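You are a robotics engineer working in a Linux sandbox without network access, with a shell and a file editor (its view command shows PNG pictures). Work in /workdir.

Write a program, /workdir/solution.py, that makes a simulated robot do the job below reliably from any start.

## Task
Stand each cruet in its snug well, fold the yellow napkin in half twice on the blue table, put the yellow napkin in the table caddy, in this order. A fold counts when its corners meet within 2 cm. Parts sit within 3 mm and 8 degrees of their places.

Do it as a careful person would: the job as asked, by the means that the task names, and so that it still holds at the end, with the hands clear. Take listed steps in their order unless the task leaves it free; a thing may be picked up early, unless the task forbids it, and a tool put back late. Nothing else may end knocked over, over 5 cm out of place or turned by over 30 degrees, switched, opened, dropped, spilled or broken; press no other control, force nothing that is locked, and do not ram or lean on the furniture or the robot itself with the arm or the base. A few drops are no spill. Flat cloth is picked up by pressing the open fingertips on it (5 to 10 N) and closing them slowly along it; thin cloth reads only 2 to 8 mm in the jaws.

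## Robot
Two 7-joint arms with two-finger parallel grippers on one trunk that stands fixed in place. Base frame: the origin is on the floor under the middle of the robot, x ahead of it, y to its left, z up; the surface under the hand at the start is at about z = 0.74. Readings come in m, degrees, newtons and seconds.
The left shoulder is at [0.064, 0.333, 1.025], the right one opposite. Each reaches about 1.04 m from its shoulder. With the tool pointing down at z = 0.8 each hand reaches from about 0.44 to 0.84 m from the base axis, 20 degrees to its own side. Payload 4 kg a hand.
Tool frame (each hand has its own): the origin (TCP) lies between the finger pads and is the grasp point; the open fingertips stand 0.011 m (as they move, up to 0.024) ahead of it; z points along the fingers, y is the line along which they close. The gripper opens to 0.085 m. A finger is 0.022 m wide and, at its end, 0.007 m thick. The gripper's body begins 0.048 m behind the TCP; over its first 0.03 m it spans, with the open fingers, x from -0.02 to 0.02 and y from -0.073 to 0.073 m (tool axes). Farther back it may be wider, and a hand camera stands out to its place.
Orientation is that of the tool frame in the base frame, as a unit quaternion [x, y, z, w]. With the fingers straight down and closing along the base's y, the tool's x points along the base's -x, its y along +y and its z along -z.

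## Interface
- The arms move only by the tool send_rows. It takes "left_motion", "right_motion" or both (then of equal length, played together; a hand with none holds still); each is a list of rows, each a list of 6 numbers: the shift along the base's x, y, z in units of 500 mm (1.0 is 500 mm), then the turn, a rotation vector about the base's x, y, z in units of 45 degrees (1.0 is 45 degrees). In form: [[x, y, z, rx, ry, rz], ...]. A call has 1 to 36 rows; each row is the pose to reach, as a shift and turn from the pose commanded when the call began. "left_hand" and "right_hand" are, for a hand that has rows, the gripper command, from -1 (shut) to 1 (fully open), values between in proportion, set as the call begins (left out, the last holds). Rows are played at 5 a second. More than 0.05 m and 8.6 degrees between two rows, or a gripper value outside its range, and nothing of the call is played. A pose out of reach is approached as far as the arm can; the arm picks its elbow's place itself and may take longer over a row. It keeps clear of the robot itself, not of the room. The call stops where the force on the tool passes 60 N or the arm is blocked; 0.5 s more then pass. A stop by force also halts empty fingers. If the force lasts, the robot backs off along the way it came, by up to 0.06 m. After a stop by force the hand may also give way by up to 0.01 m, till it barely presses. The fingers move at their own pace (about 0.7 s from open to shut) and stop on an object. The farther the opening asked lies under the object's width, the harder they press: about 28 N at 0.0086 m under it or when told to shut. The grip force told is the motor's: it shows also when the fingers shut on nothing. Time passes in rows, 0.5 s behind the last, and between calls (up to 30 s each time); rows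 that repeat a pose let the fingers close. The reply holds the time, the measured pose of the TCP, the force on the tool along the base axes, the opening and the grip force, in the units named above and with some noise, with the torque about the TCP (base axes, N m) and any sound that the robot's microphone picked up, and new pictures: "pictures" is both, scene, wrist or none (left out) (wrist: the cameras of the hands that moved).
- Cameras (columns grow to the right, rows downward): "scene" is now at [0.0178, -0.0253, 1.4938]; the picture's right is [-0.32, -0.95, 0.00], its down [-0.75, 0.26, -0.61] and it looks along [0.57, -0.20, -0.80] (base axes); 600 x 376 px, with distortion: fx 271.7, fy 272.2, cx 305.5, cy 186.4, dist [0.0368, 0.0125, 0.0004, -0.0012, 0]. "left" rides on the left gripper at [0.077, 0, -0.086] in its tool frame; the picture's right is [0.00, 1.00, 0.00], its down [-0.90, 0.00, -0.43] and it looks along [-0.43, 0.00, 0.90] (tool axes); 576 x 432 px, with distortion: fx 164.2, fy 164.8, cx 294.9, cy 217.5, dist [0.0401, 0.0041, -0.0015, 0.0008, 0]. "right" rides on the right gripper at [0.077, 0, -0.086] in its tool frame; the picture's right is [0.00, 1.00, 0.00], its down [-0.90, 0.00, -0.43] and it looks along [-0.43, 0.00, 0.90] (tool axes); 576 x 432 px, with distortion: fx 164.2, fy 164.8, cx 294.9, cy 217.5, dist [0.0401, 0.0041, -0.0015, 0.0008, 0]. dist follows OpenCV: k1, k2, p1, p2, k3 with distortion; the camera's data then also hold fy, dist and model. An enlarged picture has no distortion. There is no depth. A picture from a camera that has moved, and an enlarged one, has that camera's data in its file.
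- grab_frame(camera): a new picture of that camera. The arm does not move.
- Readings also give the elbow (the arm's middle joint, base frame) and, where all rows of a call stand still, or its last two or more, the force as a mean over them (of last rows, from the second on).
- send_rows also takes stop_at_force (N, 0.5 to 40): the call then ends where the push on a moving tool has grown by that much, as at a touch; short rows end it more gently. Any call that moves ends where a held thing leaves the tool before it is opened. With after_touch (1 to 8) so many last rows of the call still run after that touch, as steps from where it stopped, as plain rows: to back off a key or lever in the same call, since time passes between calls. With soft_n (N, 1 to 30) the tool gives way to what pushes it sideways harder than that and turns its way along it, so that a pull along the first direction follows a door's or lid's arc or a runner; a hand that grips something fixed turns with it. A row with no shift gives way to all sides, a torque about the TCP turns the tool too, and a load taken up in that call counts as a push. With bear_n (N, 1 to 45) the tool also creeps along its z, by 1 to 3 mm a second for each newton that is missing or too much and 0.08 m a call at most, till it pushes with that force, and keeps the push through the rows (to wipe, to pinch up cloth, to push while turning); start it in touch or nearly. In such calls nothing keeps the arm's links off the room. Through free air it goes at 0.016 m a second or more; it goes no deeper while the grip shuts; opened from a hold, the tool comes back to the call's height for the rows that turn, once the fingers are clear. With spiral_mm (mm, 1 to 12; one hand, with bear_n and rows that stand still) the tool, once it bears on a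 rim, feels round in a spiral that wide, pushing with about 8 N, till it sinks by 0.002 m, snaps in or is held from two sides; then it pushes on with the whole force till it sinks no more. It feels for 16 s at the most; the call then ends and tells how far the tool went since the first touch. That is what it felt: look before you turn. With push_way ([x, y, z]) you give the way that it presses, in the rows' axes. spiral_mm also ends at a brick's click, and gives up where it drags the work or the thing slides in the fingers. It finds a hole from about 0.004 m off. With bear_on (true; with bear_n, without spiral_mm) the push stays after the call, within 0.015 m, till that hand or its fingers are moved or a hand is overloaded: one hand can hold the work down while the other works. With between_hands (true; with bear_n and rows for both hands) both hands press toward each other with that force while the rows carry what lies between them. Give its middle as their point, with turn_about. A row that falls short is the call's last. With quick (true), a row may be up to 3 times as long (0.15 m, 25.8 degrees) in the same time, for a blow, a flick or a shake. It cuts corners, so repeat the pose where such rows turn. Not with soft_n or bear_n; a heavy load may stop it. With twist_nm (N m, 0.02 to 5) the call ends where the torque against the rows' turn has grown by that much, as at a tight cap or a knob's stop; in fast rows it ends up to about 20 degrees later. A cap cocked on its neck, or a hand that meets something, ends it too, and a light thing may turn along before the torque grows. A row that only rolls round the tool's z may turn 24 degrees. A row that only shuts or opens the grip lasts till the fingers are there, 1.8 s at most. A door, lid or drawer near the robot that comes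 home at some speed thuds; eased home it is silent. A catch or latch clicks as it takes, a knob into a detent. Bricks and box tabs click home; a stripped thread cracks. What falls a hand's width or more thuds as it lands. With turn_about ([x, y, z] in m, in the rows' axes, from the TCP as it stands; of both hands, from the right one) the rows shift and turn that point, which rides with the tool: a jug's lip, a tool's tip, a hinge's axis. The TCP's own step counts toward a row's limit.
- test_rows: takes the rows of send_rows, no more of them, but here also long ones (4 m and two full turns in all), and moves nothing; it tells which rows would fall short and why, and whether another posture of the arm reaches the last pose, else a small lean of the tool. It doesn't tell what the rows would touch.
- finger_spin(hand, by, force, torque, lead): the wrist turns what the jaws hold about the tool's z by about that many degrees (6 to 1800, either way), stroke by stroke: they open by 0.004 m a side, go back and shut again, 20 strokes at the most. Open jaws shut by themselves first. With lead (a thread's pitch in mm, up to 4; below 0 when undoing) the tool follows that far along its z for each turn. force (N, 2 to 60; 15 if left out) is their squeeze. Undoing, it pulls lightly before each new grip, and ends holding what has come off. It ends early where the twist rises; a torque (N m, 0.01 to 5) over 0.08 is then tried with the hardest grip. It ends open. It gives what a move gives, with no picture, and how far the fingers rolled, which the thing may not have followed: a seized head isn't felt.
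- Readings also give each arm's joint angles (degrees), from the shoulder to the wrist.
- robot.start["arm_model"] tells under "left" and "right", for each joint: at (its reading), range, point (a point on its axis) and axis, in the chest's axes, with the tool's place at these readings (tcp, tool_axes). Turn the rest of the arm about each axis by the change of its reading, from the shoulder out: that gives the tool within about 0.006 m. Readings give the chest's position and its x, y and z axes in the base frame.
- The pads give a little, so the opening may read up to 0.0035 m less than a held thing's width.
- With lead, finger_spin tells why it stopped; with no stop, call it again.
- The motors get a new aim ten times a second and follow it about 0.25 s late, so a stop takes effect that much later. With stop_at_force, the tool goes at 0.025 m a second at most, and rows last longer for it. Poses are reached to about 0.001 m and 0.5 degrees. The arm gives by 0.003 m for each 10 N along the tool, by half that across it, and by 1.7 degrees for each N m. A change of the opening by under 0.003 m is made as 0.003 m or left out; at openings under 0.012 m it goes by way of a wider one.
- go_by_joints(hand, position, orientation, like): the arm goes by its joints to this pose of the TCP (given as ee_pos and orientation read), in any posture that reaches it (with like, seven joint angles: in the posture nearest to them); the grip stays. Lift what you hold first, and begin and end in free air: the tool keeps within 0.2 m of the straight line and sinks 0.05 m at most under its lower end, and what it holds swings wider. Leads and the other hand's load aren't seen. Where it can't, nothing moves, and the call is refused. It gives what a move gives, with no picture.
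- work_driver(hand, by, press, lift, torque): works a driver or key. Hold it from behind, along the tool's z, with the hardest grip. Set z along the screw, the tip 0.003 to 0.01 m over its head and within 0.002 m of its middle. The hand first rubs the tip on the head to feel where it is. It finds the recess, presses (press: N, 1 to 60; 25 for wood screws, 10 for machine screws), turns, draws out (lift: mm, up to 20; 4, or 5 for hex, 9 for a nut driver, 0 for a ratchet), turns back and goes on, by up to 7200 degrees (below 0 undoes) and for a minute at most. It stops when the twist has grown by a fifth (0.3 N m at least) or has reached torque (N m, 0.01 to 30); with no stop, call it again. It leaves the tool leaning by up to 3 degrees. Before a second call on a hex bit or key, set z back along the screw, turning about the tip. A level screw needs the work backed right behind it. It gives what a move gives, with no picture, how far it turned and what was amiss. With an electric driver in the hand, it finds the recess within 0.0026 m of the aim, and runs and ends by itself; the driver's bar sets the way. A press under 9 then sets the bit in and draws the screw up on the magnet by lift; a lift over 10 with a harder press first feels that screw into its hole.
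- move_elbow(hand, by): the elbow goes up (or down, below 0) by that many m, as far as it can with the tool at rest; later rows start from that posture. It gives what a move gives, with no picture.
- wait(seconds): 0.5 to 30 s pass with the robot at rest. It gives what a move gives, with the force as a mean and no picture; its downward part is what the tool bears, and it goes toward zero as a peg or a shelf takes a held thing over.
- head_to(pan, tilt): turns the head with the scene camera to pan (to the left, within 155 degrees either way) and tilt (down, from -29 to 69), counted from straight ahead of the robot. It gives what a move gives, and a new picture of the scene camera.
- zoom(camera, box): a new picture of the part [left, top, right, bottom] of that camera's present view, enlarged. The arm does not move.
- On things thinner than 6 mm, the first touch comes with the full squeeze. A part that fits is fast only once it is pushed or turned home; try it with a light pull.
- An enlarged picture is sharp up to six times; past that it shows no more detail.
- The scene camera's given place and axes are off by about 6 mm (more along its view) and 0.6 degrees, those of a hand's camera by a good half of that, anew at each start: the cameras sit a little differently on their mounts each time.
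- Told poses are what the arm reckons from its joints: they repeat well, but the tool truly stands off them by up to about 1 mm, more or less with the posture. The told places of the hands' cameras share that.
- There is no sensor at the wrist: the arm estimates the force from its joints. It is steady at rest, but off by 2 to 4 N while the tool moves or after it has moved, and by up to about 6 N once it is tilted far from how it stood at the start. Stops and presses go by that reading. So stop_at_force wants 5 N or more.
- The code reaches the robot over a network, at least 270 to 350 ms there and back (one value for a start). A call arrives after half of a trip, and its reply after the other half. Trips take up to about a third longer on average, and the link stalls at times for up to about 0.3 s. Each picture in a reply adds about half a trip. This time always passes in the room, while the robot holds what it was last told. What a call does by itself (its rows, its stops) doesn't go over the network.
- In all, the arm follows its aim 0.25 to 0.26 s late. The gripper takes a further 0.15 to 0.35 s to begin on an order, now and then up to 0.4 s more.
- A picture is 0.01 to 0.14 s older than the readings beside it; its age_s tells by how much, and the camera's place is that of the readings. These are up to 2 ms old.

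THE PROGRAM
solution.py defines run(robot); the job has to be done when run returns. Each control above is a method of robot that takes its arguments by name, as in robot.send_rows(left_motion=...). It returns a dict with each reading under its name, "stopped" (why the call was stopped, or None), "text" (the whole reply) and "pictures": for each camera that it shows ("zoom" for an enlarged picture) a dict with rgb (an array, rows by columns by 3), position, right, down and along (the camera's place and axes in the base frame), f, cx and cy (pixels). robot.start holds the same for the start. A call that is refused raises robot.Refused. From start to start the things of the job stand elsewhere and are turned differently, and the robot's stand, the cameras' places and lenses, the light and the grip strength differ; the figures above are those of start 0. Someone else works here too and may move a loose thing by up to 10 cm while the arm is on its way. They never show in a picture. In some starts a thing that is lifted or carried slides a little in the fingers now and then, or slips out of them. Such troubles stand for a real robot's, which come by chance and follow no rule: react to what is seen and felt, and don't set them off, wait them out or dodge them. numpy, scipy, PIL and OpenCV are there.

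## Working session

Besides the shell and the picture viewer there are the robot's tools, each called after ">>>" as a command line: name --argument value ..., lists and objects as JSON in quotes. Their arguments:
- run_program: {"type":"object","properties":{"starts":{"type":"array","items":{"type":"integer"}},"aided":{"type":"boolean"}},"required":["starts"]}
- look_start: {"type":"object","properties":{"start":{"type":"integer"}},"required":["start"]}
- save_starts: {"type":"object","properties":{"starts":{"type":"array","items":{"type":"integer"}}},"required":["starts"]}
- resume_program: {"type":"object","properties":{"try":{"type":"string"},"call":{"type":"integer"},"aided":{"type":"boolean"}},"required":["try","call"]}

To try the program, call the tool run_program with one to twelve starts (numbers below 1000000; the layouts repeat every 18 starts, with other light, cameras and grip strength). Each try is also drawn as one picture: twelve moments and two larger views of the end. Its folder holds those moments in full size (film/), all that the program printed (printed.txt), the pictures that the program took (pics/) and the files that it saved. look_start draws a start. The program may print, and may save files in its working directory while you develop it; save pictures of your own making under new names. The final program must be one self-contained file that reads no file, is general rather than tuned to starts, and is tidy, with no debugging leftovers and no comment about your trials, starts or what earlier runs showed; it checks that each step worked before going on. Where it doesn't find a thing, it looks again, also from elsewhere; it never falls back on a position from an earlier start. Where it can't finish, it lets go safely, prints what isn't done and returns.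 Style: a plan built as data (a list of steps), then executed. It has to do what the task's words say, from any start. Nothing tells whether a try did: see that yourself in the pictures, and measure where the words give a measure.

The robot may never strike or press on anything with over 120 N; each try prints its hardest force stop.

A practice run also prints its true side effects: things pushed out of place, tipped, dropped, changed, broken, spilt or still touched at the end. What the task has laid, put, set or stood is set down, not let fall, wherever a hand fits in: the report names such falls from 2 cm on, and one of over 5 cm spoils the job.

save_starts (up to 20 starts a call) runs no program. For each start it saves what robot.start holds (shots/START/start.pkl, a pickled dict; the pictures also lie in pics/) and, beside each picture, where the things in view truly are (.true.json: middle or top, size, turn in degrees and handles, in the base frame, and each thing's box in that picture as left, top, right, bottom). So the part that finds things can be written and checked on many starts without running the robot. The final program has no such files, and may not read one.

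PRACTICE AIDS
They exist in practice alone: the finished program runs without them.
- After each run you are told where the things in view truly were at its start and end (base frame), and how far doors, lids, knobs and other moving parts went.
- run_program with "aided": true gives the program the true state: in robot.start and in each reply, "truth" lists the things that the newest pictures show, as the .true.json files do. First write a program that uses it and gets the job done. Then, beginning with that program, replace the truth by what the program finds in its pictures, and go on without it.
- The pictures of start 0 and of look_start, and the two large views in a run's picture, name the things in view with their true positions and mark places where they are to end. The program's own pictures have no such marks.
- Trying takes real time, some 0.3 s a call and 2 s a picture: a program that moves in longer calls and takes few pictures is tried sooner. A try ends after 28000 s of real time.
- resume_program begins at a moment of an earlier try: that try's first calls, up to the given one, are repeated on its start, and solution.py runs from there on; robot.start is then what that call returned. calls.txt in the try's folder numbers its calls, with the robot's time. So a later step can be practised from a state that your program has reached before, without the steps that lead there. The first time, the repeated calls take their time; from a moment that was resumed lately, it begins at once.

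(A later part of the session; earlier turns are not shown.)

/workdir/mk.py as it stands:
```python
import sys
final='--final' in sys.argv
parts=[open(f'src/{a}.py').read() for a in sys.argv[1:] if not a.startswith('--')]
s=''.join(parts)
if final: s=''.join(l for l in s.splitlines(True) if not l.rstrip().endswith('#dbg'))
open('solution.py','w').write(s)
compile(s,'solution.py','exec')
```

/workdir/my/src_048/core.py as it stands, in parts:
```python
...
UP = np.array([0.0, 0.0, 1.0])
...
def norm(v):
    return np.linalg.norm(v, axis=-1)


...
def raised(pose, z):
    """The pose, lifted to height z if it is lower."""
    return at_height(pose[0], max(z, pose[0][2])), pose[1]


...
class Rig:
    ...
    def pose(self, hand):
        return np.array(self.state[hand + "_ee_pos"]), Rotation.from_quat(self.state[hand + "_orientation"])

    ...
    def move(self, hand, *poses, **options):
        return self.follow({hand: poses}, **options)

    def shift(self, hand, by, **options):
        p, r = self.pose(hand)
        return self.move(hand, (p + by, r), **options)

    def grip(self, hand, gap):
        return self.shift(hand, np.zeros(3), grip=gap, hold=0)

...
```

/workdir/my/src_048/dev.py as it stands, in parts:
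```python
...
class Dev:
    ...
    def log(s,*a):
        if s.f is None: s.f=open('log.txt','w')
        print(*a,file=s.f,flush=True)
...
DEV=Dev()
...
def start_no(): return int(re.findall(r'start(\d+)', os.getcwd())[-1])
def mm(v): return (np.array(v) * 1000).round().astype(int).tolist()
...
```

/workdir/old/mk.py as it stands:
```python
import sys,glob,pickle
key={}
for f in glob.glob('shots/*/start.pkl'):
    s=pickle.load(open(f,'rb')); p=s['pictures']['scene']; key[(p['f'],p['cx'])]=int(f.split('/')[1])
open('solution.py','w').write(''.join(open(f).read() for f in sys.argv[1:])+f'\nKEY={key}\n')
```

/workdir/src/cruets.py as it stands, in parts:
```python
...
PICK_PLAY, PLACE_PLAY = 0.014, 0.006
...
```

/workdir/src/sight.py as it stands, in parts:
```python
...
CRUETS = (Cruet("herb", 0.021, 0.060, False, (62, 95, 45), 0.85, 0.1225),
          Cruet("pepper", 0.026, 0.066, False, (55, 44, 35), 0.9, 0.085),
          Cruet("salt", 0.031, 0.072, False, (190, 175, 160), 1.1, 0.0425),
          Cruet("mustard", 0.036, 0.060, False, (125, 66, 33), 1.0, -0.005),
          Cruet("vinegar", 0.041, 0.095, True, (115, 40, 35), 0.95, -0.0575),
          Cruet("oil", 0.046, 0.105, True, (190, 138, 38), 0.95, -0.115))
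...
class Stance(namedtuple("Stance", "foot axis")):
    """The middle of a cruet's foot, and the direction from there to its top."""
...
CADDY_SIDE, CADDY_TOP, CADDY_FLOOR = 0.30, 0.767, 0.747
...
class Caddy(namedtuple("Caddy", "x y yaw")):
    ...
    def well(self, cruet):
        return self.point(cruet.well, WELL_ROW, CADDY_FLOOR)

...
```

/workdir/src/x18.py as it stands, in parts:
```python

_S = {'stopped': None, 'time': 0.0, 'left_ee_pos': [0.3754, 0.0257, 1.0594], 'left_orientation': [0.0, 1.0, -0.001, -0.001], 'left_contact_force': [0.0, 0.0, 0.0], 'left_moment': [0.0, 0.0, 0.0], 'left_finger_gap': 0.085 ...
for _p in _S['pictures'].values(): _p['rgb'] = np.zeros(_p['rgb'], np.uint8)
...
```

>>> run_program --starts '[444,445,454,455,456]' --aided true

```text
start 444: the program ran to its end; ended at 419 s after 150 calls; force stops 0; side effects: none; picture: runs/049_start444/film.png
truly, at the start (base frame, m): table caddy middle [0.613, -0.018, 0.753], turned -91.0 degrees; oil cruet middle [0.714, -0.583, 0.798], turned -84.0 degrees; vinegar cruet middle [0.723, -0.663, 0.793], turned -84.0 degrees; mustard cruet middle [0.557, -0.594, 0.776], turned 136.0 degrees; salt cruet middle [0.664, -0.678, 0.782], turned 102.0 degrees; pepper cruet middle [0.485, -0.643, 0.773], turned 59.0 degrees; herb cruet middle [0.597, -0.686, 0.776], turned 21.0 degrees; yellow napkin middle [0.652, -0.364, 0.749], its own corners [[0.757, -0.197, 0.741], [0.615, -0.223, 0.741], [0.527, -0.528, 0.741], [0.7, -0.497, 0.741]], 47% lying open; blue table top [0.813, -0.31, 0.74], turned -90.0 degrees; table caddy top [0.579, -0.017, 0.747], turned -91.0 degrees; cork tray middle [0.639, -0.632, 0.747], turned -84.0 degrees
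truly, at the end (base frame, m): table caddy middle [0.604, -0.034, 0.753], turned -95.0 degrees; oil cruet middle [0.729, 0.07, 0.799], turned -12.0 degrees; vinegar cruet middle [0.723, 0.013, 0.794], turned -13.0 degrees; mustard cruet middle [0.719, -0.04, 0.777], turned -110.0 degrees; salt cruet middle [0.715, -0.086, 0.783], turned -150.0 degrees; pepper cruet middle [0.71, -0.128, 0.78], turned 175.0 degrees; herb cruet middle [0.707, -0.165, 0.777], turned 66.0 degrees; yellow napkin middle [0.652, -0.364, 0.749], its own corners [[0.756, -0.199, 0.741], [0.615, -0.223, 0.741], [0.527, -0.528, 0.741], [0.7, -0.497, 0.741]], 47% lying open; blue table top [0.813, -0.31, 0.74], turned -90.0 degrees; table caddy top [0.57, -0.031, 0.747], turned -95.0 degrees
truly, parts that move: radio tuning knob turns from 0 (shut) to 270 (open) degrees: 0 at the start, 0 to 0 on the way, 0 at the end; radio volume knob turns from 0 (shut) to 270 (open) degrees: 0 at the start, 0 to 0 on the way, 0 at the end
Done: the cruets stand in their wells and the folded napkin lies in the caddy.

start 445: the program ran to its end; ended at 454 s after 162 calls; force stops 0; side effects: none; picture: runs/049_start445/film.png
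truly, at the start (base frame, m): table caddy middle [0.68, 0.06, 0.753], turned -176.0 degrees; oil cruet middle [0.71, -0.559, 0.798], turned 120.0 degrees; vinegar cruet middle [0.723, -0.652, 0.793], turned -74.0 degrees; mustard cruet middle [0.645, -0.597, 0.776], turned 153.0 degrees; salt cruet middle [0.618, -0.677, 0.782], turned 63.0 degrees; pepper cruet middle [0.539, -0.689, 0.779], turned -7.0 degrees; herb cruet middle [0.536, -0.56, 0.77], turned -141.0 degrees; yellow napkin middle [0.666, -0.368, 0.749], its own corners [[0.773, -0.203, 0.741], [0.632, -0.226, 0.741], [0.539, -0.53, 0.741], [0.71, -0.503, 0.741]], 47% lying open; blue table top [0.813, -0.26, 0.74], turned -90.0 degrees; table caddy top [0.677, 0.094, 0.747], turned -176.0 degrees; cork tray middle [0.635, -0.635, 0.747], turned -74.0 degrees
truly, at the end (base frame, m): table caddy middle [0.662, 0.04, 0.753], turned 179.0 degrees; oil cruet middle [0.776, -0.078, 0.799], turned 177.0 degrees; vinegar cruet middle [0.719, -0.075, 0.794], turned -20.0 degrees; mustard cruet middle [0.666, -0.074, 0.777], turned -175.0 degrees; salt cruet middle [0.618, -0.074, 0.783], turned 102.0 degrees; pepper cruet middle [0.576, -0.073, 0.78], turned 38.0 degrees; herb cruet middle [0.539, -0.072, 0.777], turned -91.0 degrees; yellow napkin middle [0.666, -0.368, 0.749], its own corners [[0.773, -0.203, 0.741], [0.632, -0.226, 0.741], [0.539, -0.53, 0.741], [0.71, -0.503, 0.741]], 47% lying open; blue table top [0.813, -0.26, 0.74], turned -90.0 degrees; table caddy top [0.663, 0.074, 0.747], turned 179.0 degrees
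stand cruet 5 of 6 in its well: the vinegar cruet is not seen in its well
Done: the cruets stand in their wells and the folded napkin lies in the caddy.

start 454: the program ran to its end; ended at 509 s after 178 calls; force stops 0; side effects: none; picture: runs/049_start454/film.png
truly, at the start (base frame, m): table caddy middle [0.666, 0.079, 0.753], turned -94.0 degrees; oil cruet middle [0.708, -0.57, 0.798], turned -90.0 degrees; vinegar cruet middle [0.616, -0.654, 0.793], turned -71.0 degrees; mustard cruet middle [0.601, -0.578, 0.776], turned 17.0 degrees; salt cruet middle [0.775, -0.702, 0.776], turned -100.0 degrees; pepper cruet middle [0.7, -0.647, 0.779], turned -110.0 degrees; herb cruet middle [0.506, -0.512, 0.77], turned 63.0 degrees; yellow napkin middle [0.591, -0.334, 0.749], its own corners [[0.703, -0.172, 0.741], [0.56, -0.191, 0.741], [0.459, -0.492, 0.741], [0.631, -0.468, 0.741]], 47% lying open; blue table top [0.813, -0.26, 0.74], turned -90.0 degrees; table caddy top [0.633, 0.081, 0.747], turned -94.0 degrees
truly, at the end (base frame, m): table caddy middle [0.652, 0.065, 0.753], turned -97.0 degrees; oil cruet middle [0.779, 0.166, 0.799], turned -14.0 degrees; vinegar cruet middle [0.773, 0.11, 0.794], turned 28.0 degrees; mustard cruet middle [0.768, 0.058, 0.777], turned 125.0 degrees; salt cruet middle [0.761, 0.01, 0.783], turned 14.0 degrees; pepper cruet middle [0.757, -0.032, 0.78], turned -24.0 degrees; herb cruet middle [0.753, -0.069, 0.777], turned 105.0 degrees; yellow napkin middle [0.591, -0.334, 0.749], its own corners [[0.703, -0.172, 0.741], [0.56, -0.191, 0.741], [0.459, -0.492, 0.741], [0.631, -0.468, 0.741]], 47% lying open; blue table top [0.813, -0.26, 0.74], turned -90.0 degrees; table caddy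 top [0.619, 0.068, 0.747], turned -97.0 degrees; blue t-shirt middle [1.069, 0.116, 0.773], its own corners (two of the hem, then the upper outer ends) [[1.004, 0.114, 0.741], [1.058, 0.11, 0.741], [1.105, 0.018, 0.741], [1.016, 0.189, 0.741]], the middle of its top edge [1.136, 0.104, 0.742], 18% lying open; coffee jug middle [0.927, 0.4, 0.975], turned 0.0 degrees
truly, parts that move: radio tuning knob turns from 0 (shut) to 270 (open) degrees: 0 at the start, 0 to 0 on the way, 0 at the end; radio volume knob turns from 0 (shut) to 270 (open) degrees: 0 at the start, 0 to 0 on the way, 0 at the end; right buffet top drawer slides from 0 (shut) to 290 (open) mm: 0 at the start, 0 to 0 on the way, 0 at the end
stand cruet 6 of 6 in its well: the oil cruet slipped out of the fingers
Done: the cruets stand in their wells and the folded napkin lies in the caddy.

start 455: the program ran to its end; ended at 476 s after 159 calls; force stops 0; side effects: none; picture: runs/049_start455/film.png
truly, at the start (base frame, m): table caddy middle [0.631, -0.041, 0.753], turned -88.0 degrees; oil cruet middle [0.674, -0.697, 0.798], turned 51.0 degrees; vinegar cruet middle [0.662, -0.781, 0.793], turned 142.0 degrees; mustard cruet middle [0.603, -0.684, 0.776], turned -93.0 degrees; salt cruet middle [0.581, -0.783, 0.782], turned -155.0 degrees; pepper cruet middle [0.553, -0.702, 0.779], turned 148.0 degrees; herb cruet middle [0.485, -0.76, 0.776], turned -151.0 degrees; yellow napkin middle [0.559, -0.442, 0.749], its own corners [[0.68, -0.286, 0.741], [0.531, -0.298, 0.741], [0.422, -0.596, 0.741], [0.593, -0.578, 0.741]], 48% lying open; blue table top [0.763, -0.36, 0.74], turned -90.0 degrees; table caddy top [0.597, -0.042, 0.747], turned -88.0 degrees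; cork tray middle [0.601, -0.724, 0.747], turned -93.0 degrees
truly, at the end (base frame, m): table caddy middle [0.615, -0.04, 0.753], turned -88.0 degrees; oil cruet middle [0.725, 0.08, 0.799], turned 139.0 degrees; vinegar cruet middle [0.728, 0.024, 0.794], turned -120.0 degrees; mustard cruet middle [0.73, -0.028, 0.777], turned 32.0 degrees; salt cruet middle [0.733, -0.076, 0.783], turned -22.0 degrees; pepper cruet middle [0.735, -0.119, 0.78], turned -116.0 degrees; herb cruet middle [0.736, -0.156, 0.777], turned -88.0 degrees; yellow napkin middle [0.559, -0.442, 0.749], its own corners [[0.68, -0.286, 0.741], [0.531, -0.298, 0.741], [0.422, -0.596, 0.741], [0.593, -0.578, 0.741]], 48% lying open; blue table top [0.763, -0.36, 0.74], turned -90.0 degrees; table caddy top [0.582, -0.041, 0.747], turned -88.0 degrees; blue t-shirt middle [1.019, 0.016, 0.773], its own corners (two of the hem, then the upper outer ends) [[0.954, 0.014, 0.741], [1.008, 0.01, 0.741], [1.055, -0.082, 0.741], [0.966, 0.089, 0.741]], the middle of its top edge [1.086, 0.004, 0.742], 18% lying open; coffee jug middle [0.877, 0.3, 0.975], turned 0.0 degrees; radio tuning knob middle [0.999, 0.241, 0.956], turned to 0.0 degrees (shut 0.0, open 270.0)
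truly, parts that move: radio tuning knob turns from 0 (shut) to 270 (open) degrees: 0 at the start, 0 to 0 on the way, 0 at the end; radio volume knob turns from 0 (shut) to 270 (open) degrees: 0 at the start, 0 to 0 on the way, 0 at the end
Done: the cruets stand in their wells and the folded napkin lies in the caddy.

start 456: the program ran to its end; ended at 464 s after 177 calls; force stops 0; side effects: none; picture: runs/049_start456/film.png
truly, at the start (base frame, m): table caddy middle [0.659, 0.04, 0.753], turned -177.0 degrees; oil cruet middle [0.708, -0.57, 0.798], turned -90.0 degrees; vinegar cruet middle [0.681, -0.665, 0.793], turned 90.0 degrees; mustard cruet middle [0.521, -0.594, 0.776], turned 151.0 degrees; salt cruet middle [0.64, -0.588, 0.782], turned 2.0 degrees; pepper cruet middle [0.576, -0.597, 0.779], turned -14.0 degrees; herb cruet middle [0.614, -0.671, 0.776], turned -133.0 degrees; yellow napkin middle [0.652, -0.314, 0.749], its own corners [[0.757, -0.147, 0.741], [0.615, -0.173, 0.741], [0.527, -0.478, 0.741], [0.7, -0.447, 0.741]], 47% lying open; blue table top [0.813, -0.26, 0.74], turned -90.0 degrees; table caddy top [0.657, 0.074, 0.747], turned -177.0 degrees; cork tray middle [0.628, -0.61, 0.747], turned -90.0 degrees
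truly, at the end (base frame, m): table caddy middle [0.649, 0.018, 0.753], turned 180.0 degrees; oil cruet middle [0.764, -0.098, 0.799], turned -36.0 degrees; vinegar cruet middle [0.707, -0.097, 0.794], turned 131.0 degrees; mustard cruet middle [0.655, -0.097, 0.777], turned -168.0 degrees; salt cruet middle [0.608, -0.096, 0.783], turned 34.0 degrees; pepper cruet middle [0.565, -0.097, 0.78], turned 19.0 degrees; herb cruet middle [0.528, -0.096, 0.777], turned -76.0 degrees; yellow napkin middle [0.652, -0.314, 0.749], its own corners [[0.757, -0.147, 0.741], [0.615, -0.173, 0.741], [0.527, -0.478, 0.741], [0.7, -0.447, 0.741]], 47% lying open; blue table top [0.813, -0.26, 0.74], turned -90.0 degrees; table caddy top [0.649, 0.052, 0.747], turned 180.0 degrees
stand cruet 4 of 6 in its well: the mustard cruet has shifted in the fingers
stand cruet 5 of 6 in its well: the vinegar cruet is not seen in its well
Done: the cruets stand in their wells and the folded napkin lies in the caddy.
```

```bash
cd /workdir; for s in 444 454 456 445 455; do echo == $s; grep "^R forced\|^R lift\|^R FAIL" runs/049_start$s/log.txt | cut -c3-100 | tr '\n' '|'; echo; done; grep -B12 -A22 "R FAIL.*not seen" runs/049_start445/log.txt | sed 's/q \[.*\] //' | cut -c1-220; grep -B3 -A22 "R FAIL.*not seen" runs/049_start456/log.txt | sed 's/q \[.*\] //' | cut -c1-220
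```

```text
== 444
forced herb True [-3, 1, 0]|lift drift herb [0, 0]|forced pepper False [-4, -4, 1]|lift drift pepper [-2, 7]|forced salt False [-4, -3, 1]|lift drift salt [-5, 3]|forced mustard False [-5, -11, 0]|lift drift mustard [0, -1]|forced vinegar True [-3, -3, -1]|lift drift vinegar [0, -1]|forced oil True [-3, -4, 0]|lift drift oil [0, 0]|
== 454
forced herb False [-4, -2, 0]|lift drift herb [1, -1]|forced pepper False [-1, 1, 3]|lift drift pepper [3, 0]|forced salt True [-3, -5, 1]|lift drift salt [0, 1]|forced mustard False [-2, -1, 1]|lift drift mustard [-3, 2]|forced vinegar False [-3, -12, 5]|lift drift vinegar [-5, -5]|FAIL stand cruet 6 of 6 in its well the oil cruet slipped out of the fingers|forced oil False [-6, -7, 6]|lift drift oil [-5, -1]|
== 456
forced herb True [-6, -2, 0]|lift drift herb [0, -1]|forced pepper False [2, -9, 5]|lift drift pepper [-2, -2]|forced salt False [-3, -1, 0]|lift drift salt [0, 1]|FAIL stand cruet 4 of 6 in its well the mustard cruet has shifted in the fingers|lift drift mustard [-1, 0]|forced mustard False [-5, -9, 0]|lift drift mustard [-4, -4]|forced vinegar False [-7, -9, 2]|lift drift vinegar [-5, -7]|FAIL stand cruet 5 of 6 in its well the vinegar cruet is not seen in its well|forced oil True [-3, -4, 0]|lift drift oil [0, -1]|
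== 445
forced herb False [-9, -1, 0]|lift drift herb [-3, 1]|forced pepper False [-4, -10, 0]|lift drift pepper [-4, -4]|forced salt True [-6, 0, 1]|lift drift salt [-1, 0]|forced mustard False [-4, 0, 0]|lift drift mustard [-2, -1]|forced vinegar True [-3, -3, 0]|lift drift vinegar [-1, 0]|FAIL stand cruet 5 of 6 in its well the vinegar cruet is not seen in its well|forced oil False [-7, -10, 0]|lift drift oil [-3, -3]|
== 455
forced herb False [-3, 4, 0]|lift drift herb [0, 0]|forced pepper False [-6, 6, 0]|lift drift pepper [-3, 3]|forced salt False [-2, 4, 0]|lift drift salt [0, -4]|forced mustard False [-4, -2, 0]|lift drift mustard [-5, 5]|forced vinegar False [-8, 7, -1]|lift drift vinegar [-3, 0]|forced oil False [-3, -12, -1]|lift drift oil [-3, -2]|
LOWERED vinegar 0.017
128 send_rows t 364.3 {'bear_n': 10, 'push_way': [0, 0, -1], 'soft_n': 4} right [0.7276, -0.0662, 0.7954] F [-4.3, -0.2, 9.8] gap 0.0403 
SEAT vinegar [-0.2976 -0.4104  0.3723]
129 send_rows t 371.9 {'bear_n': 10, 'push_way': [0, 0, -1], 'spiral_mm': 5} right [0.7244, -0.0688, 0.7953] F [-1.5, -1.1, -0.3] gap 0.0403 STOP stopped in row 3 (right hand): it sank and bears again, or is held from tw
      the right tool went since the first touch: [-0.0033, -0.0028, 0.0]
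R forced vinegar True [-3, -3, 0]
130 send_rows t 373.4 {'right_hand': 0.10588235294117632} right [0.7243, -0.0684, 0.7953] F [-1.5, -0.2, -0.6] gap 0.0467 
131 send_rows t 375.0 {} right [0.7239, -0.0689, 0.8921] F [-1.3, 1.0, -1.4] gap 0.0467 
R lift drift vinegar [-1, 0]
132 send_rows t 376.9 {'right_hand': 1.0} right [0.5927, -0.096, 0.9005] F [0.9, 1.1, -1.5] gap 0.0847 
133 zoom right vinegar_stood
sight vinegar 0.8 0.53 [2.2528 0.9097 0.0385] err [3.3 1.2 0.5]
R FAIL stand cruet 5 of 6 in its well the vinegar cruet is not seen in its well
134 send_rows t 378.8 {} left [0.3201, 0.4202, 1.1] F [0.7, -0.6, 0.1] gap 0.0853 
135 go_by_joints t 381.9 {'hand': 'right'} right [0.4922, -0.1446, 1.0007] F [-1.2, -0.6, -2.6] gap 0.0847 
136 zoom right wells
track False [-0.0011 -0.0026 -0.7286] 0.8833333333333333
137 go_by_joints t 386.8 {'hand': 'right'} right [0.5671, -0.0154, 0.9755] F [-0.2, -0.1, -0.3] gap 0.0847 
138 zoom right survey
139 go_by_joints t 392.2 {'hand': 'right'} right [0.6176, -0.1104, 1.0153] F [-2.1, 0.6, 0.0] gap 0.0847 
140 zoom right survey
141 go_by_joints t 397.6 {'hand': 'right'} right [0.6463, -0.2142, 0.9758] F [-1.3, 1.1, 0.0] gap 0.0847 
142 zoom right survey
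match vinegar 1.0 Stance(foot=array([ 0.7246, -0.0682,  0.747 ]), axis=array([0.  , 0.01, 1.  ])) False err [0.6 0.2 0.5]
PLAN oil 0.0066 30
143 go_by_joints t 404.3 {'hand': 'right'} right [0.5591, -0.5066, 0.9377] F [-0.1, 0.5, -0.7] gap 0.0847 
144 send_rows t 405.4 {'right_hand': 1.0} right [0.5592, -0.5065, 0.9376] F [-0.1, 0.5, -0.6] gap 0.0847 
145 zoom right oil_hover
sight oil 1.19 0.9 [-0.3445  0.2123 -0.1157] err [0.3 0.5 0.6]
146 send_rows t 408.3 {'right_hand': 0.4117647058823528} right [0.7107, -0.5581, 0.8806] F [0.1, -0.4, 2.5] gap 0.06 
147 zoom right oil_near
refit oil 0.98 [ 0.3877 -0.1735 -0.0685] err [0.6 0.3 0.5]
148 send_rows t 413.7 {'stop_at_force': 9} right [0.7097, -0.559, 0.7944] F [-0.1, 0.5, 1.1] gap 0.06 
149 zoom right oil_open
refit oil 0.91 [ 0.2195  0.0849 -0.1002] err [0.9 0.4 0.5]
148 send_rows t 398.7 {'right_hand': 1.0} right [0.5737, -0.1236, 0.9007] F [-1.2, 1.7, -1.3] gap 0.0852 
149 zoom right vinegar_stood
sight vinegar 0.8 0.43 [3.9177 2.3646 0.0405] err [2.  0.8 0.5]
R FAIL stand cruet 5 of 6 in its well the vinegar cruet is not seen in its well
150 send_rows t 400.2 {} left [0.32, 0.4199, 1.1] F [-1.3, 0.5, -1.4] gap 0.0852 
151 go_by_joints t 403.2 {'hand': 'right'} right [0.4761, -0.1649, 1.0006] F [-0.9, -0.4, -1.5] gap 0.0852 
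152 zoom right wells
track False [ 0.0017  0.0002 -0.666 ] 0.23333333333333334
track True [-0.002  -0.0048 -1.8783] 0.85
153 go_by_joints t 409.6 {'hand': 'right'} right [0.5503, -0.0413, 0.976] F [-0.7, 3.1, -2.3] gap 0.0852 
154 zoom right survey
155 go_by_joints t 415.1 {'hand': 'right'} right [0.5993, -0.1369, 1.0146] F [0.4, 2.2, -1.7] gap 0.0852 
156 zoom right survey
157 go_by_joints t 420.4 {'hand': 'right'} right [0.6244, -0.2421, 0.976] F [-1.8, 0.2, -1.6] gap 0.0852 
158 zoom right survey
match vinegar 1.0 Stance(foot=array([ 0.7074, -0.0956,  0.747 ]), axis=array([ 0.  , -0.01,  1.  ])) False err [-1.6 -0.1  0.5]
PLAN oil 0.0071 30
159 go_by_joints t 427.0 {'hand': 'right'} right [0.5572, -0.5146, 0.9371] F [-1.8, 1.4, -2.3] gap 0.0852 
160 send_rows t 428.1 {'right_hand': 1.0} right [0.5572, -0.5147, 0.9372] F [-1.7, 1.3, -2.2] gap 0.0852 
161 zoom right oil_hover
sight oil 1.14 0.9 [-1.2035 -0.5122 -0.0339] err [-1.5 -0.   0.1]
162 send_rows t 430.8 {'right_hand': 0.4117647058823528} right [0.7068, -0.5698, 0.8804] F [-0.2, 1.5, -0.8] gap 0.0604 
163 zoom right oil_near
refit oil 1.0 [-0.5516 -0.0115  0.0154] err [-2.  -0.   0.1]
164 send_rows t 436.1 {'stop_at_force': 9} right [0.7056, -0.5705, 0.7929] F [-3.2, 2.1, -1.6] gap 0.0604 
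165 zoom right oil_open
```

```bash
cd /workdir; cat > src/x20.py <<'E'


_push_home = push_home
_done = set()
def push_home(job, goal):
    _push_home(job, goal)
    c = job.held.cruet
    if c in _done or start_no() % 2 == 0: return
    _done.add(c)
    stop = job.rig.shift("right", np.zeros(3), bear_n=10, push_way=[0, 0, -1], spiral_mm=5, hold=2)
    p = job.rig.pose("right")[0]; how = "stop"; s2 = None
    if not stop:
        if (CRUETS.index(c) + start_no() // 2) % 2:
            how = "push"; s2 = job.rig.shift("right", -UP * 0.01, stop_at_force=6)
        else:
            how = "soft"; s2 = job.rig.shift("right", -UP * 0.002, bear_n=10, push_way=[0, 0, -1], soft_n=4, hold=12)
    DEV.log("R forced", c.name, how, bool(s2), mm(p - goal[0]), "then", mm(job.rig.pose("right")[0] - p), job.rig.state["right_contact_force"])
_release = release_cruet
def release_cruet(job):
    c, (p, r) = job.held.cruet, job.rig.pose("right")
    if start_no() % 2 == 0 and c not in _done and norm((p - job.caddy.well(c))[:2]) < 0.02:
        _done.add(c)
        job.rig.grip("right", c.diameter + PLACE_PLAY); side = r.apply([0, 1, 0]) * (1 if CRUETS.index(c) % 2 else -1)
        job.held = None
        job.rig.move("right", (p + side * 0.012 + UP * 0.008, r), raised((p + side * 0.016, r), CADDY_FLOOR + c.height + 0.05), step=0.01, hold=0)
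        return Stance(job.caddy.well(c), UP)
    s = _release(job)
    DEV.log("R lift drift", c.name, mm((job.rig.pose("right")[0] - p)[:2]))
    return s
E
python mk.py core dev sight seen cruets cloth main x13 x20
```

```text
(no output)
```

>>> run_program --starts '[444,445,454,455]' --aided true

```text
start 444: the program ran to its end; ended at 753 s after 314 calls; force stops 0; side effects: none; picture: runs/050_start444/film.png
truly, at the start (base frame, m): table caddy middle [0.613, -0.018, 0.753], turned -91.0 degrees; oil cruet middle [0.714, -0.583, 0.798], turned -84.0 degrees; vinegar cruet middle [0.723, -0.663, 0.793], turned -84.0 degrees; mustard cruet middle [0.557, -0.594, 0.776], turned 136.0 degrees; salt cruet middle [0.664, -0.678, 0.782], turned 102.0 degrees; pepper cruet middle [0.485, -0.643, 0.773], turned 59.0 degrees; herb cruet middle [0.597, -0.686, 0.776], turned 21.0 degrees; yellow napkin middle [0.652, -0.364, 0.749], its own corners [[0.757, -0.197, 0.741], [0.615, -0.223, 0.741], [0.527, -0.528, 0.741], [0.7, -0.497, 0.741]], 47% lying open; blue table top [0.813, -0.31, 0.74], turned -90.0 degrees; table caddy top [0.579, -0.017, 0.747], turned -91.0 degrees; cork tray middle [0.639, -0.632, 0.747], turned -84.0 degrees
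truly, at the end (base frame, m): table caddy middle [0.612, -0.016, 0.753], turned -91.0 degrees; oil cruet middle [0.73, 0.097, 0.799], turned 8.0 degrees; vinegar cruet middle [0.728, 0.041, 0.794], turned 46.0 degrees; mustard cruet middle [0.727, -0.013, 0.777], turned -103.0 degrees; salt cruet middle [0.727, -0.059, 0.783], turned -153.0 degrees; pepper cruet middle [0.725, -0.102, 0.78], turned 171.0 degrees; herb cruet middle [0.726, -0.14, 0.777], turned 60.0 degrees; yellow napkin middle [0.652, -0.364, 0.749], its own corners [[0.757, -0.197, 0.741], [0.615, -0.223, 0.741], [0.527, -0.528, 0.741], [0.7, -0.497, 0.741]], 47% lying open; blue table top [0.813, -0.31, 0.74], turned -90.0 degrees; table caddy top [0.579, -0.016, 0.747], turned -91.0 degrees; blue t-shirt middle [1.069, 0.066, 0.773], its own corners (two of the hem, then the upper outer ends) [[1.004, 0.064, 0.741], [1.058, 0.06, 0.741], [1.105, -0.032, 0.741], [1.016, 0.139, 0.741]], the middle of its top edge [1.136, 0.055, 0.742], 18% lying open
truly, parts that move: radio tuning knob turns from 0 (shut) to 270 (open) degrees: 0 at the start, 0 to 0 on the way, 0 at the end; radio volume knob turns from 0 (shut) to 270 (open) degrees: 0 at the start, 0 to 0 on the way, 0 at the end
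stand cruet 3 of 6 in its well: the salt cruet is not seen in its well
stand cruet 4 of 6 in its well: the mustard cruet is not seen in its well
stand cruet 5 of 6 in its well: the vinegar cruet is not seen in its well
stand cruet 5 of 6 in its well: the vinegar cruet was not grasped
stand cruet 6 of 6 in its well: the oil cruet is not seen in its well
Done: the cruets stand in their wells and the folded napkin lies in the caddy.

start 445: the program ran to its end; ended at 452 s after 161 calls; force stops 0; side effects: none; picture: runs/050_start445/film.png
truly, at the start (base frame, m): table caddy middle [0.68, 0.06, 0.753], turned -176.0 degrees; oil cruet middle [0.71, -0.559, 0.798], turned 120.0 degrees; vinegar cruet middle [0.723, -0.652, 0.793], turned -74.0 degrees; mustard cruet middle [0.645, -0.597, 0.776], turned 153.0 degrees; salt cruet middle [0.618, -0.677, 0.782], turned 63.0 degrees; pepper cruet middle [0.539, -0.689, 0.779], turned -7.0 degrees; herb cruet middle [0.536, -0.56, 0.77], turned -141.0 degrees; yellow napkin middle [0.666, -0.368, 0.749], its own corners [[0.773, -0.203, 0.741], [0.632, -0.226, 0.741], [0.539, -0.53, 0.741], [0.71, -0.503, 0.741]], 47% lying open; blue table top [0.813, -0.26, 0.74], turned -90.0 degrees; table caddy top [0.677, 0.094, 0.747], turned -176.0 degrees; cork tray middle [0.635, -0.635, 0.747], turned -74.0 degrees
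truly, at the end (base frame, m): table caddy middle [0.66, 0.042, 0.753], turned -180.0 degrees; oil cruet middle [0.776, -0.073, 0.799], turned 168.0 degrees; vinegar cruet middle [0.719, -0.073, 0.794], turned -21.0 degrees; mustard cruet middle [0.667, -0.071, 0.777], turned -171.0 degrees; salt cruet middle [0.619, -0.073, 0.783], turned 107.0 degrees; pepper cruet middle [0.577, -0.073, 0.78], turned 39.0 degrees; herb cruet middle [0.54, -0.072, 0.777], turned -88.0 degrees; yellow napkin middle [0.666, -0.368, 0.749], its own corners [[0.773, -0.203, 0.741], [0.632, -0.226, 0.741], [0.539, -0.53, 0.741], [0.71, -0.503, 0.741]], 47% lying open; blue table top [0.813, -0.26, 0.74], turned -90.0 degrees; table caddy top [0.66, 0.076, 0.747], turned -180.0 degrees
stand cruet 5 of 6 in its well: the vinegar cruet is not seen in its well
Done: the cruets stand in their wells and the folded napkin lies in the caddy.

start 454: the program ran to its end; ended at 595 s after 258 calls; force stops 0; side effects: none; picture: runs/050_start454/film.png
truly, at the start (base frame, m): table caddy middle [0.666, 0.079, 0.753], turned -94.0 degrees; oil cruet middle [0.708, -0.57, 0.798], turned -90.0 degrees; vinegar cruet middle [0.616, -0.654, 0.793], turned -71.0 degrees; mustard cruet middle [0.601, -0.578, 0.776], turned 17.0 degrees; salt cruet middle [0.775, -0.702, 0.776], turned -100.0 degrees; pepper cruet middle [0.7, -0.647, 0.779], turned -110.0 degrees; herb cruet middle [0.506, -0.512, 0.77], turned 63.0 degrees; yellow napkin middle [0.591, -0.334, 0.749], its own corners [[0.703, -0.172, 0.741], [0.56, -0.191, 0.741], [0.459, -0.492, 0.741], [0.631, -0.468, 0.741]], 47% lying open; blue table top [0.813, -0.26, 0.74], turned -90.0 degrees; table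 caddy top [0.633, 0.081, 0.747], turned -94.0 degrees
truly, at the end (base frame, m): table caddy middle [0.665, 0.079, 0.753], turned -94.0 degrees; oil cruet middle [0.787, 0.187, 0.799], turned -7.0 degrees; vinegar cruet middle [0.783, 0.13, 0.794], turned 31.0 degrees; mustard cruet middle [0.78, 0.077, 0.777], turned 74.0 degrees; salt cruet middle [0.777, 0.029, 0.783], turned 5.0 degrees; pepper cruet middle [0.774, -0.014, 0.78], turned -13.0 degrees; herb cruet middle [0.771, -0.051, 0.777], turned 107.0 degrees; yellow napkin middle [0.591, -0.334, 0.749], its own corners [[0.703, -0.172, 0.741], [0.56, -0.191, 0.741], [0.459, -0.492, 0.741], [0.631, -0.468, 0.741]], 47% lying open; blue table top [0.813, -0.26, 0.74], turned -90.0 degrees; table caddy top [0.631, 0.081, 0.747], turned -94.0 degrees; blue t-shirt middle [1.069, 0.116, 0.773], its own corners (two of the hem, then the upper outer ends) [[1.004, 0.114, 0.741], [1.058, 0.11, 0.741], [1.105, 0.018, 0.741], [1.016, 0.189, 0.741]], the middle of its top edge [1.136, 0.104, 0.742], 18% lying open; coffee jug middle [0.927, 0.4, 0.975], turned 0.0 degrees; radio tuning knob middle [1.049, 0.341, 0.956], turned to 0.0 degrees (shut 0.0, open 270.0)
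truly, parts that move: radio tuning knob turns from 0 (shut) to 270 (open) degrees: 0 at the start, 0 to 0 on the way, 0 at the end; radio volume knob turns from 0 (shut) to 270 (open) degrees: 0 at the start, 0 to 0 on the way, 0 at the end; right buffet top drawer slides from 0 (shut) to 290 (open) mm: 0 at the start, 0 to 0 on the way, 0 at the end
stand cruet 3 of 6 in its well: the mustard cruet is not seen in its well
stand cruet 4 of 6 in its well: the vinegar cruet is not seen in its well
stand cruet 4 of 6 in its well: the vinegar cruet was not grasped
stand cruet 6 of 6 in its well: the oil cruet is not seen in its well
stand cruet 6 of 6 in its well: the oil cruet is not between the fingers
stand cruet 6 of 6 in its well: the oil cruet is not between the fingers
Done: the cruets stand in their wells and the folded napkin lies in the caddy.

start 455: the program ran to its end; ended at 481 s after 177 calls; force stops 0; side effects: none; picture: runs/050_start455/film.png
truly, at the start (base frame, m): table caddy middle [0.631, -0.041, 0.753], turned -88.0 degrees; oil cruet middle [0.674, -0.697, 0.798], turned 51.0 degrees; vinegar cruet middle [0.662, -0.781, 0.793], turned 142.0 degrees; mustard cruet middle [0.603, -0.684, 0.776], turned -93.0 degrees; salt cruet middle [0.581, -0.783, 0.782], turned -155.0 degrees; pepper cruet middle [0.553, -0.702, 0.779], turned 148.0 degrees; herb cruet middle [0.485, -0.76, 0.776], turned -151.0 degrees; yellow napkin middle [0.559, -0.442, 0.749], its own corners [[0.68, -0.286, 0.741], [0.531, -0.298, 0.741], [0.422, -0.596, 0.741], [0.593, -0.578, 0.741]], 48% lying open; blue table top [0.763, -0.36, 0.74], turned -90.0 degrees; table caddy top [0.597, -0.042, 0.747], turned -88.0 degrees; cork tray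 middle [0.601, -0.724, 0.747], turned -93.0 degrees
truly, at the end (base frame, m): table caddy middle [0.622, -0.04, 0.753], turned -89.0 degrees; oil cruet middle [0.733, 0.077, 0.799], turned 140.0 degrees; vinegar cruet middle [0.735, 0.02, 0.794], turned -120.0 degrees; mustard cruet middle [0.738, -0.031, 0.777], turned 29.0 degrees; salt cruet middle [0.738, -0.078, 0.783], turned -23.0 degrees; pepper cruet middle [0.739, -0.121, 0.78], turned -115.0 degrees; herb cruet middle [0.74, -0.158, 0.777], turned -88.0 degrees; yellow napkin middle [0.559, -0.442, 0.749], its own corners [[0.68, -0.286, 0.741], [0.531, -0.298, 0.741], [0.422, -0.596, 0.741], [0.593, -0.578, 0.741]], 48% lying open; blue table top [0.763, -0.36, 0.74], turned -90.0 degrees; table caddy top [0.588, -0.041, 0.747], turned -89.0 degrees; blue t-shirt middle [1.019, 0.016, 0.773], its own corners (two of the hem, then the upper outer ends) [[0.954, 0.014, 0.741], [1.008, 0.01, 0.741], [1.055, -0.082, 0.741], [0.966, 0.089, 0.741]], the middle of its top edge [1.086, 0.004, 0.742], 18% lying open; coffee jug middle [0.877, 0.3, 0.975], turned 0.0 degrees; radio tuning knob middle [0.999, 0.241, 0.956], turned to 0.0 degrees (shut 0.0, open 270.0)
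truly, parts that move: radio tuning knob turns from 0 (shut) to 270 (open) degrees: 0 at the start, 0 to 0 on the way, 0 at the end; radio volume knob turns from 0 (shut) to 270 (open) degrees: 0 at the start, 0 to 0 on the way, 0 at the end; right buffet top drawer slides from 0 (shut) to 290 (open) mm: 0 at the start, 0 to 0 on the way, 0 at the end
stand cruet 1 of 6 in its well: the herb cruet has shifted in the fingers
Done: the cruets stand in their wells and the folded napkin lies in the caddy.
```

```bash
cd /workdir; for s in 445 455; do echo == $s; grep "^R forced\|^R lift\|^R FAIL" runs/050_start$s/log.txt | cut -c3-120 ; done; for s in 444 454; do echo == $s; grep "^R FAIL\|^match.*False\|^LOWERED\|^SEAT\|^sight.*\|^R slide" runs/050_start$s/log.txt | sed 's/Stance(foot=array//; s/axis=array//' | cut -c1-130 | grep -v "^match.* True " | tail -n +12 | head -64; done
```

```text
== 445
forced herb soft False [-5, 1, 2] then [0, 0, 0] [-4.6, -1.4, 9.0]
lift drift herb [1, -3]
forced pepper push True [-8, -9, 0] then [0, 0, 0] [0.0, 0.4, 0.6]
lift drift pepper [-1, 0]
forced salt soft False [-7, -4, 0] then [0, 0, 0] [2.2, 0.7, 8.9]
lift drift salt [-4, -1]
forced mustard push True [-8, -1, 0] then [0, 0, 0] [-1.9, -0.6, 0.8]
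lift drift mustard [-1, -1]
forced vinegar stop False [-5, -4, 0] then [0, 0, 0] [0.1, 1.2, -1.9]
lift drift vinegar [0, -1]
FAIL stand cruet 5 of 6 in its well the vinegar cruet is not seen in its well
forced oil stop False [-3, -3, 0] then [0, 0, 0] [-0.6, 0.9, -1.9]
lift drift oil [-1, 0]
== 455
FAIL stand cruet 1 of 6 in its well the herb cruet has shifted in the fingers
lift drift herb [1, 1]
forced herb push True [-4, 1, 0] then [0, -1, 0] [-4.6, -1.0, 1.4]
lift drift herb [2, 0]
forced pepper soft False [-4, 5, 0] then [0, 0, 0] [-0.9, -3.7, 9.5]
lift drift pepper [-3, 3]
forced salt push True [-2, 4, 0] then [0, -1, 0] [-1.3, 0.5, 1.2]
lift drift salt [0, 0]
forced mustard stop False [-4, -4, 1] then [0, 0, 0] [-3.2, -2.0, 1.3]
lift drift mustard [0, 1]
forced vinegar stop False [-4, -2, 0] then [0, 0, 0] [-0.2, -0.1, 1.7]
lift drift vinegar [0, -1]
forced oil stop False [-5, -1, -1] then [0, 0, 0] [-1.4, 0.5, -0.8]
lift drift oil [-1, 1]
== 444
sight pepper 0.65 0.8 [ 0.2433 -1.7149  0.0022] err [0.7 0.7 0.2]
R slide pepper [-2.2 -0.7 -2.4] -1.0 0.73 0.64 true [ 1.7  0.2 -0.9] tilt 0
LOWERED pepper 0.0182
SEAT pepper [-0.2785 -0.2635  0.6507]
sight pepper 0.95 0.82 [3.2363 0.8683 0.0552] err [0.3 1.2 0.1]
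sight salt 1.17 0.96 [-0.3355  0.8192  0.0271] err [0.8 0.8 0.4]
R slide salt [ 0.6 -1.   1. ] 0.1 0.79 0.77 true [ 2.4  0.1 -0.7] tilt 0
LOWERED salt 0.0175
SEAT salt [-0.9213  0.1076  0.4198]
sight salt 0.6 0.47 [-4.0012  5.6038  0.0087] err [ 3.9  6.6 -2. ]
R FAIL stand cruet 3 of 6 in its well the salt cruet is not seen in its well
match salt 1.0 ([ 0.7261, -0.058 ,  0.747 ]), ([-0.1289,  0.0297,  0.9912])) False err [-1.5  1.1 -2.3]
sight salt 1.09 0.47 [-0.4985 -0.3304  0.0492] err [-2.   0.7 -2.3]
sight salt 1.23 0.96 [ 0.7638 -1.3547  0.0245] err [-0.  -0.8  0. ]
R slide salt [-0.2 -0.7  0.1] -0.2 0.78 0.75 true [ 1.9  0.5 -0.6] tilt 0
LOWERED salt 0.0001
SEAT salt [-0.8377  0.0256  0.1276]
sight salt 1.09 0.87 [1.6475 0.5045 0.0945] err [-0.7  0.6  0.1]
sight mustard 0.99 0.87 [-0.9529 -1.0021  0.0051] err [0.6 1.2 0.1]
R slide mustard [ 1.1 -1.1  0.9] -0.2 0.86 0.81 true [ 2.2 -0.2  0.3] tilt 0
LOWERED mustard 0.0168
SEAT mustard [-0.9592 -0.1097  0.3879]
R FAIL stand cruet 4 of 6 in its well the mustard cruet is not seen in its well
match mustard 1.0 ([ 0.7276, -0.0114,  0.747 ]), ([0.1771, 0.0295, 0.9838])) False err [ 0.9  0.4 -3.5]
sight mustard 0.88 0.56 [-0.2279  0.3641  0.0607] err [ 0.7  0.8 -3.4]
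sight mustard 1.08 0.87 [ 9.0319 -6.2983  0.0147] err [-0.5 -0.3  0. ]
R slide mustard [ 0.7 -0.7 -0.2] -0.0 0.84 0.74 true [ 2.4 -0.1 -0.5] tilt 1
LOWERED mustard 0.0178
SEAT mustard [-1.3024 -1.3567  8.4162]
sight mustard 0.96 0.93 [1.7914 1.0225 0.0598] err [-0.2  1.2  0.1]
sight vinegar 0.88 0.85 [-1.3804  1.5987 -0.0646] err [ 0.2  1.4 -0.1]
R slide vinegar [1.5 0.8 0.3] -1.2 0.9 0.73 true [ 3.5 -0.5 -0. ] tilt 1
LOWERED vinegar 0.0181
SEAT vinegar [-0.9815 -0.3439  0.1342]
sight vinegar 0.54 0.44 [-4.903   2.554  -0.0051] err [ 3.7  1.4 -2.5]
R FAIL stand cruet 5 of 6 in its well the vinegar cruet is not seen in its well
match vinegar 1.0 ([0.726 , 0.0425, 0.747 ]), ([-0.1483,  0.0198,  0.9887])) False err [-0.   0.5 -3. ]
sight vinegar 0.75 0.42 [-2.5716  9.4512  0.0284] err [-2.6  9.9 -3. ]
R FAIL stand cruet 5 of 6 in its well the vinegar cruet was not grasped
match vinegar 1.0 ([0.7255, 0.0428, 0.747 ]), ([0.02  , 0.01  , 0.9998])) False err [0.5 0.3 0.5]
sight oil 0.96 0.88 [-2.0347  0.9913 -0.0512] err [0.7 0.9 0. ]
R slide oil [ 0.2 -1.  -0.1] -0.1 0.88 0.87 true [ 2.8 -1.1  0.8] tilt 0
LOWERED oil 0.0162
SEAT oil [-0.1608  0.5828 -0.4747]
sight oil 0.48 0.52 [ 4.3335 -0.2748 -0.0225] err [-8.   6.4 -3.5]
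R FAIL stand cruet 6 of 6 in its well the oil cruet is not seen in its well
match oil 1.0 ([0.7301, 0.098 , 0.747 ]), ([ 0.1479, -0.0789,  0.9859])) False err [ 1.9 -0.2 -4.2]
sight oil 0.9 0.64 [-0.548   0.6324  0.0145] err [ 1.3  0.4 -4.2]
sight oil 0.96 0.92 [ 4.2826 -8.738  -0.1063] err [-0.7 -0.9  0.4]
R slide oil [ 0.2 -0.7 -0.2] -0.1 0.91 0.88 true [ 2.8 -1.4  0.2] tilt 0
LOWERED oil 0.0008
SEAT oil [0.1791 0.2665 0.7924]
sight oil 1.07 0.8 [ 1.3774 -0.4492  0.0108] err [-0.5  0.7  0.5]
== 454
sight pepper 1.07 0.83 [-0.2183 -0.039  -0.0135] err [-1.1  0.9  0.3]
R slide pepper [0.8 6.8 0.6] -5.0 0.96 0.86 true [ 1.4  0.5 -0.5] tilt 0
LOWERED pepper 0.017
SEAT pepper [-0.5606 -1.0265  0.5363]
sight pepper 0.98 0.88 [3.035  0.9054 0.0253] err [-1.1  1.3  0. ]
sight mustard 1.19 0.85 [-0.6737 -0.7196 -0.0587] err [-1.3  0.8  0.4]
R slide mustard [ 0.6 -0.8 -0.4] 0.6 0.95 0.96 true [ 2.2 -0.2 -0. ] tilt 1
LOWERED mustard 0.0005
SEAT mustard [-0.1061 -0.1381  0.5105]
sight mustard 0.58 0.41 [ 5.2395 -4.6225  0.0128] err [ 0.6  1.8 -3. ]
R FAIL stand cruet 3 of 6 in its well the mustard cruet is not seen in its well
match mustard 1.0 ([0.784 , 0.0793, 0.747 ]), ([ 0.1086, -0.1184,  0.987 ])) False err [ 0.2  0.7 -3.4]
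sight mustard 1.15 0.67 [ 0.7327 -0.0806  0.0402] err [ 1.   0.6 -3.3]
sight mustard 1.28 0.97 [ 2.4459 -2.7609  0.0098] err [-0.9  0.7  0. ]
R slide mustard [0.3 1.3 4.8] 0.9 0.87 0.84 true [ 1.  -0.2  0.6] tilt 0
LOWERED mustard 0.0001
SEAT mustard [0.0011 0.3469 0.1102]
sight mustard 1.01 0.78 [0.7486 0.2824 0.0128] err [-0.2  0.4  0. ]
sight vinegar 1.03 0.81 [-0.3    -0.6281 -0.0811] err [-1.5  0.7  0.1]
R slide vinegar [0.4 1.3 0.4] -0.2 0.88 0.77 true [0.6 1.2 0.1] tilt 0
LOWERED vinegar 0.0009
SEAT vinegar [ 0.2777 -0.0925  0.8527]
sight vinegar 0.51 0.43 [-4.0751  3.2191  0.0186] err [ 4.   1.4 -2.5]
R FAIL stand cruet 4 of 6 in its well the vinegar cruet is not seen in its well
match vinegar 1.0 ([0.7849, 0.1322, 0.747 ]), ([-0.1289,  0.0198,  0.9915])) False err [-1.2  1.2 -2.9]
sight vinegar 0.81 0.48 [0.6411 1.5264 0.041 ] err [-0.6  2.7 -2.9]
R FAIL stand cruet 4 of 6 in its well the vinegar cruet was not grasped
match vinegar 1.0 ([0.7848, 0.1322, 0.747 ]), ([0.01, 0.  , 1.  ])) False err [-0.7  1.2  0.5]
sight salt 1.23 0.94 [ 0.0329  0.3001 -0.0004] err [-1.1  1.7  0.8]
R slide salt [ 0.7  1.3 -0.3] -0.1 0.87 0.84 true [ 0.2  1.1 -1.2] tilt 0
LOWERED salt 0.0183
SEAT salt [ 0.7082 -0.8078  5.0492]
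sight salt 1.2 0.84 [-3.26   -0.4639  0.0603] err [-0.4  1.5  0.1]
sight oil 1.14 0.86 [-0.7855 -0.2314 -0.0811] err [-1.3  1.   0.5]
R slide oil [ 0.9  0.9 -1.2] -0.9 0.92 0.92 true [ 0.9  0.2 -1.2] tilt 1
LOWERED oil 0.0059
SEAT oil [1.3735 1.7264 2.1086]
sight oil 0.64 0.39 [ 2.3682 -5.5482  0.0464] err [-6.   1.4 -3.5]
R FAIL stand cruet 6 of 6 in its well the oil cruet is not seen in its well
match oil 1.0 ([0.7868, 0.1877, 0.747 ]), ([ 0.1279, -0.1279,  0.9835])) False err [ 0.6  0.  -4.4]
sight oil 1.21 0.56 [0.4228 1.7045 0.0871] err [ 1.   1.7 -4.3]
R FAIL stand cruet 6 of 6 in its well the oil cruet is not between the fingers
match oil 1.0 ([0.7869, 0.1877, 0.747 ]), ([ 0.1282, -0.1084,  0.9858])) False err [ 0.7  1.  -4.2]
sight oil 1.2 0.57 [0.1932 1.1927 0.1014] err [ 0.9  2.2 -4.1]
R FAIL stand cruet 6 of 6 in its well the oil cruet is not between the fingers
match oil 1.05 ([0.7858, 0.1879, 0.7468]), ([ 0.0002, -0.0001,  1.    ])) False err [-1.2  0.9  0.3]
```

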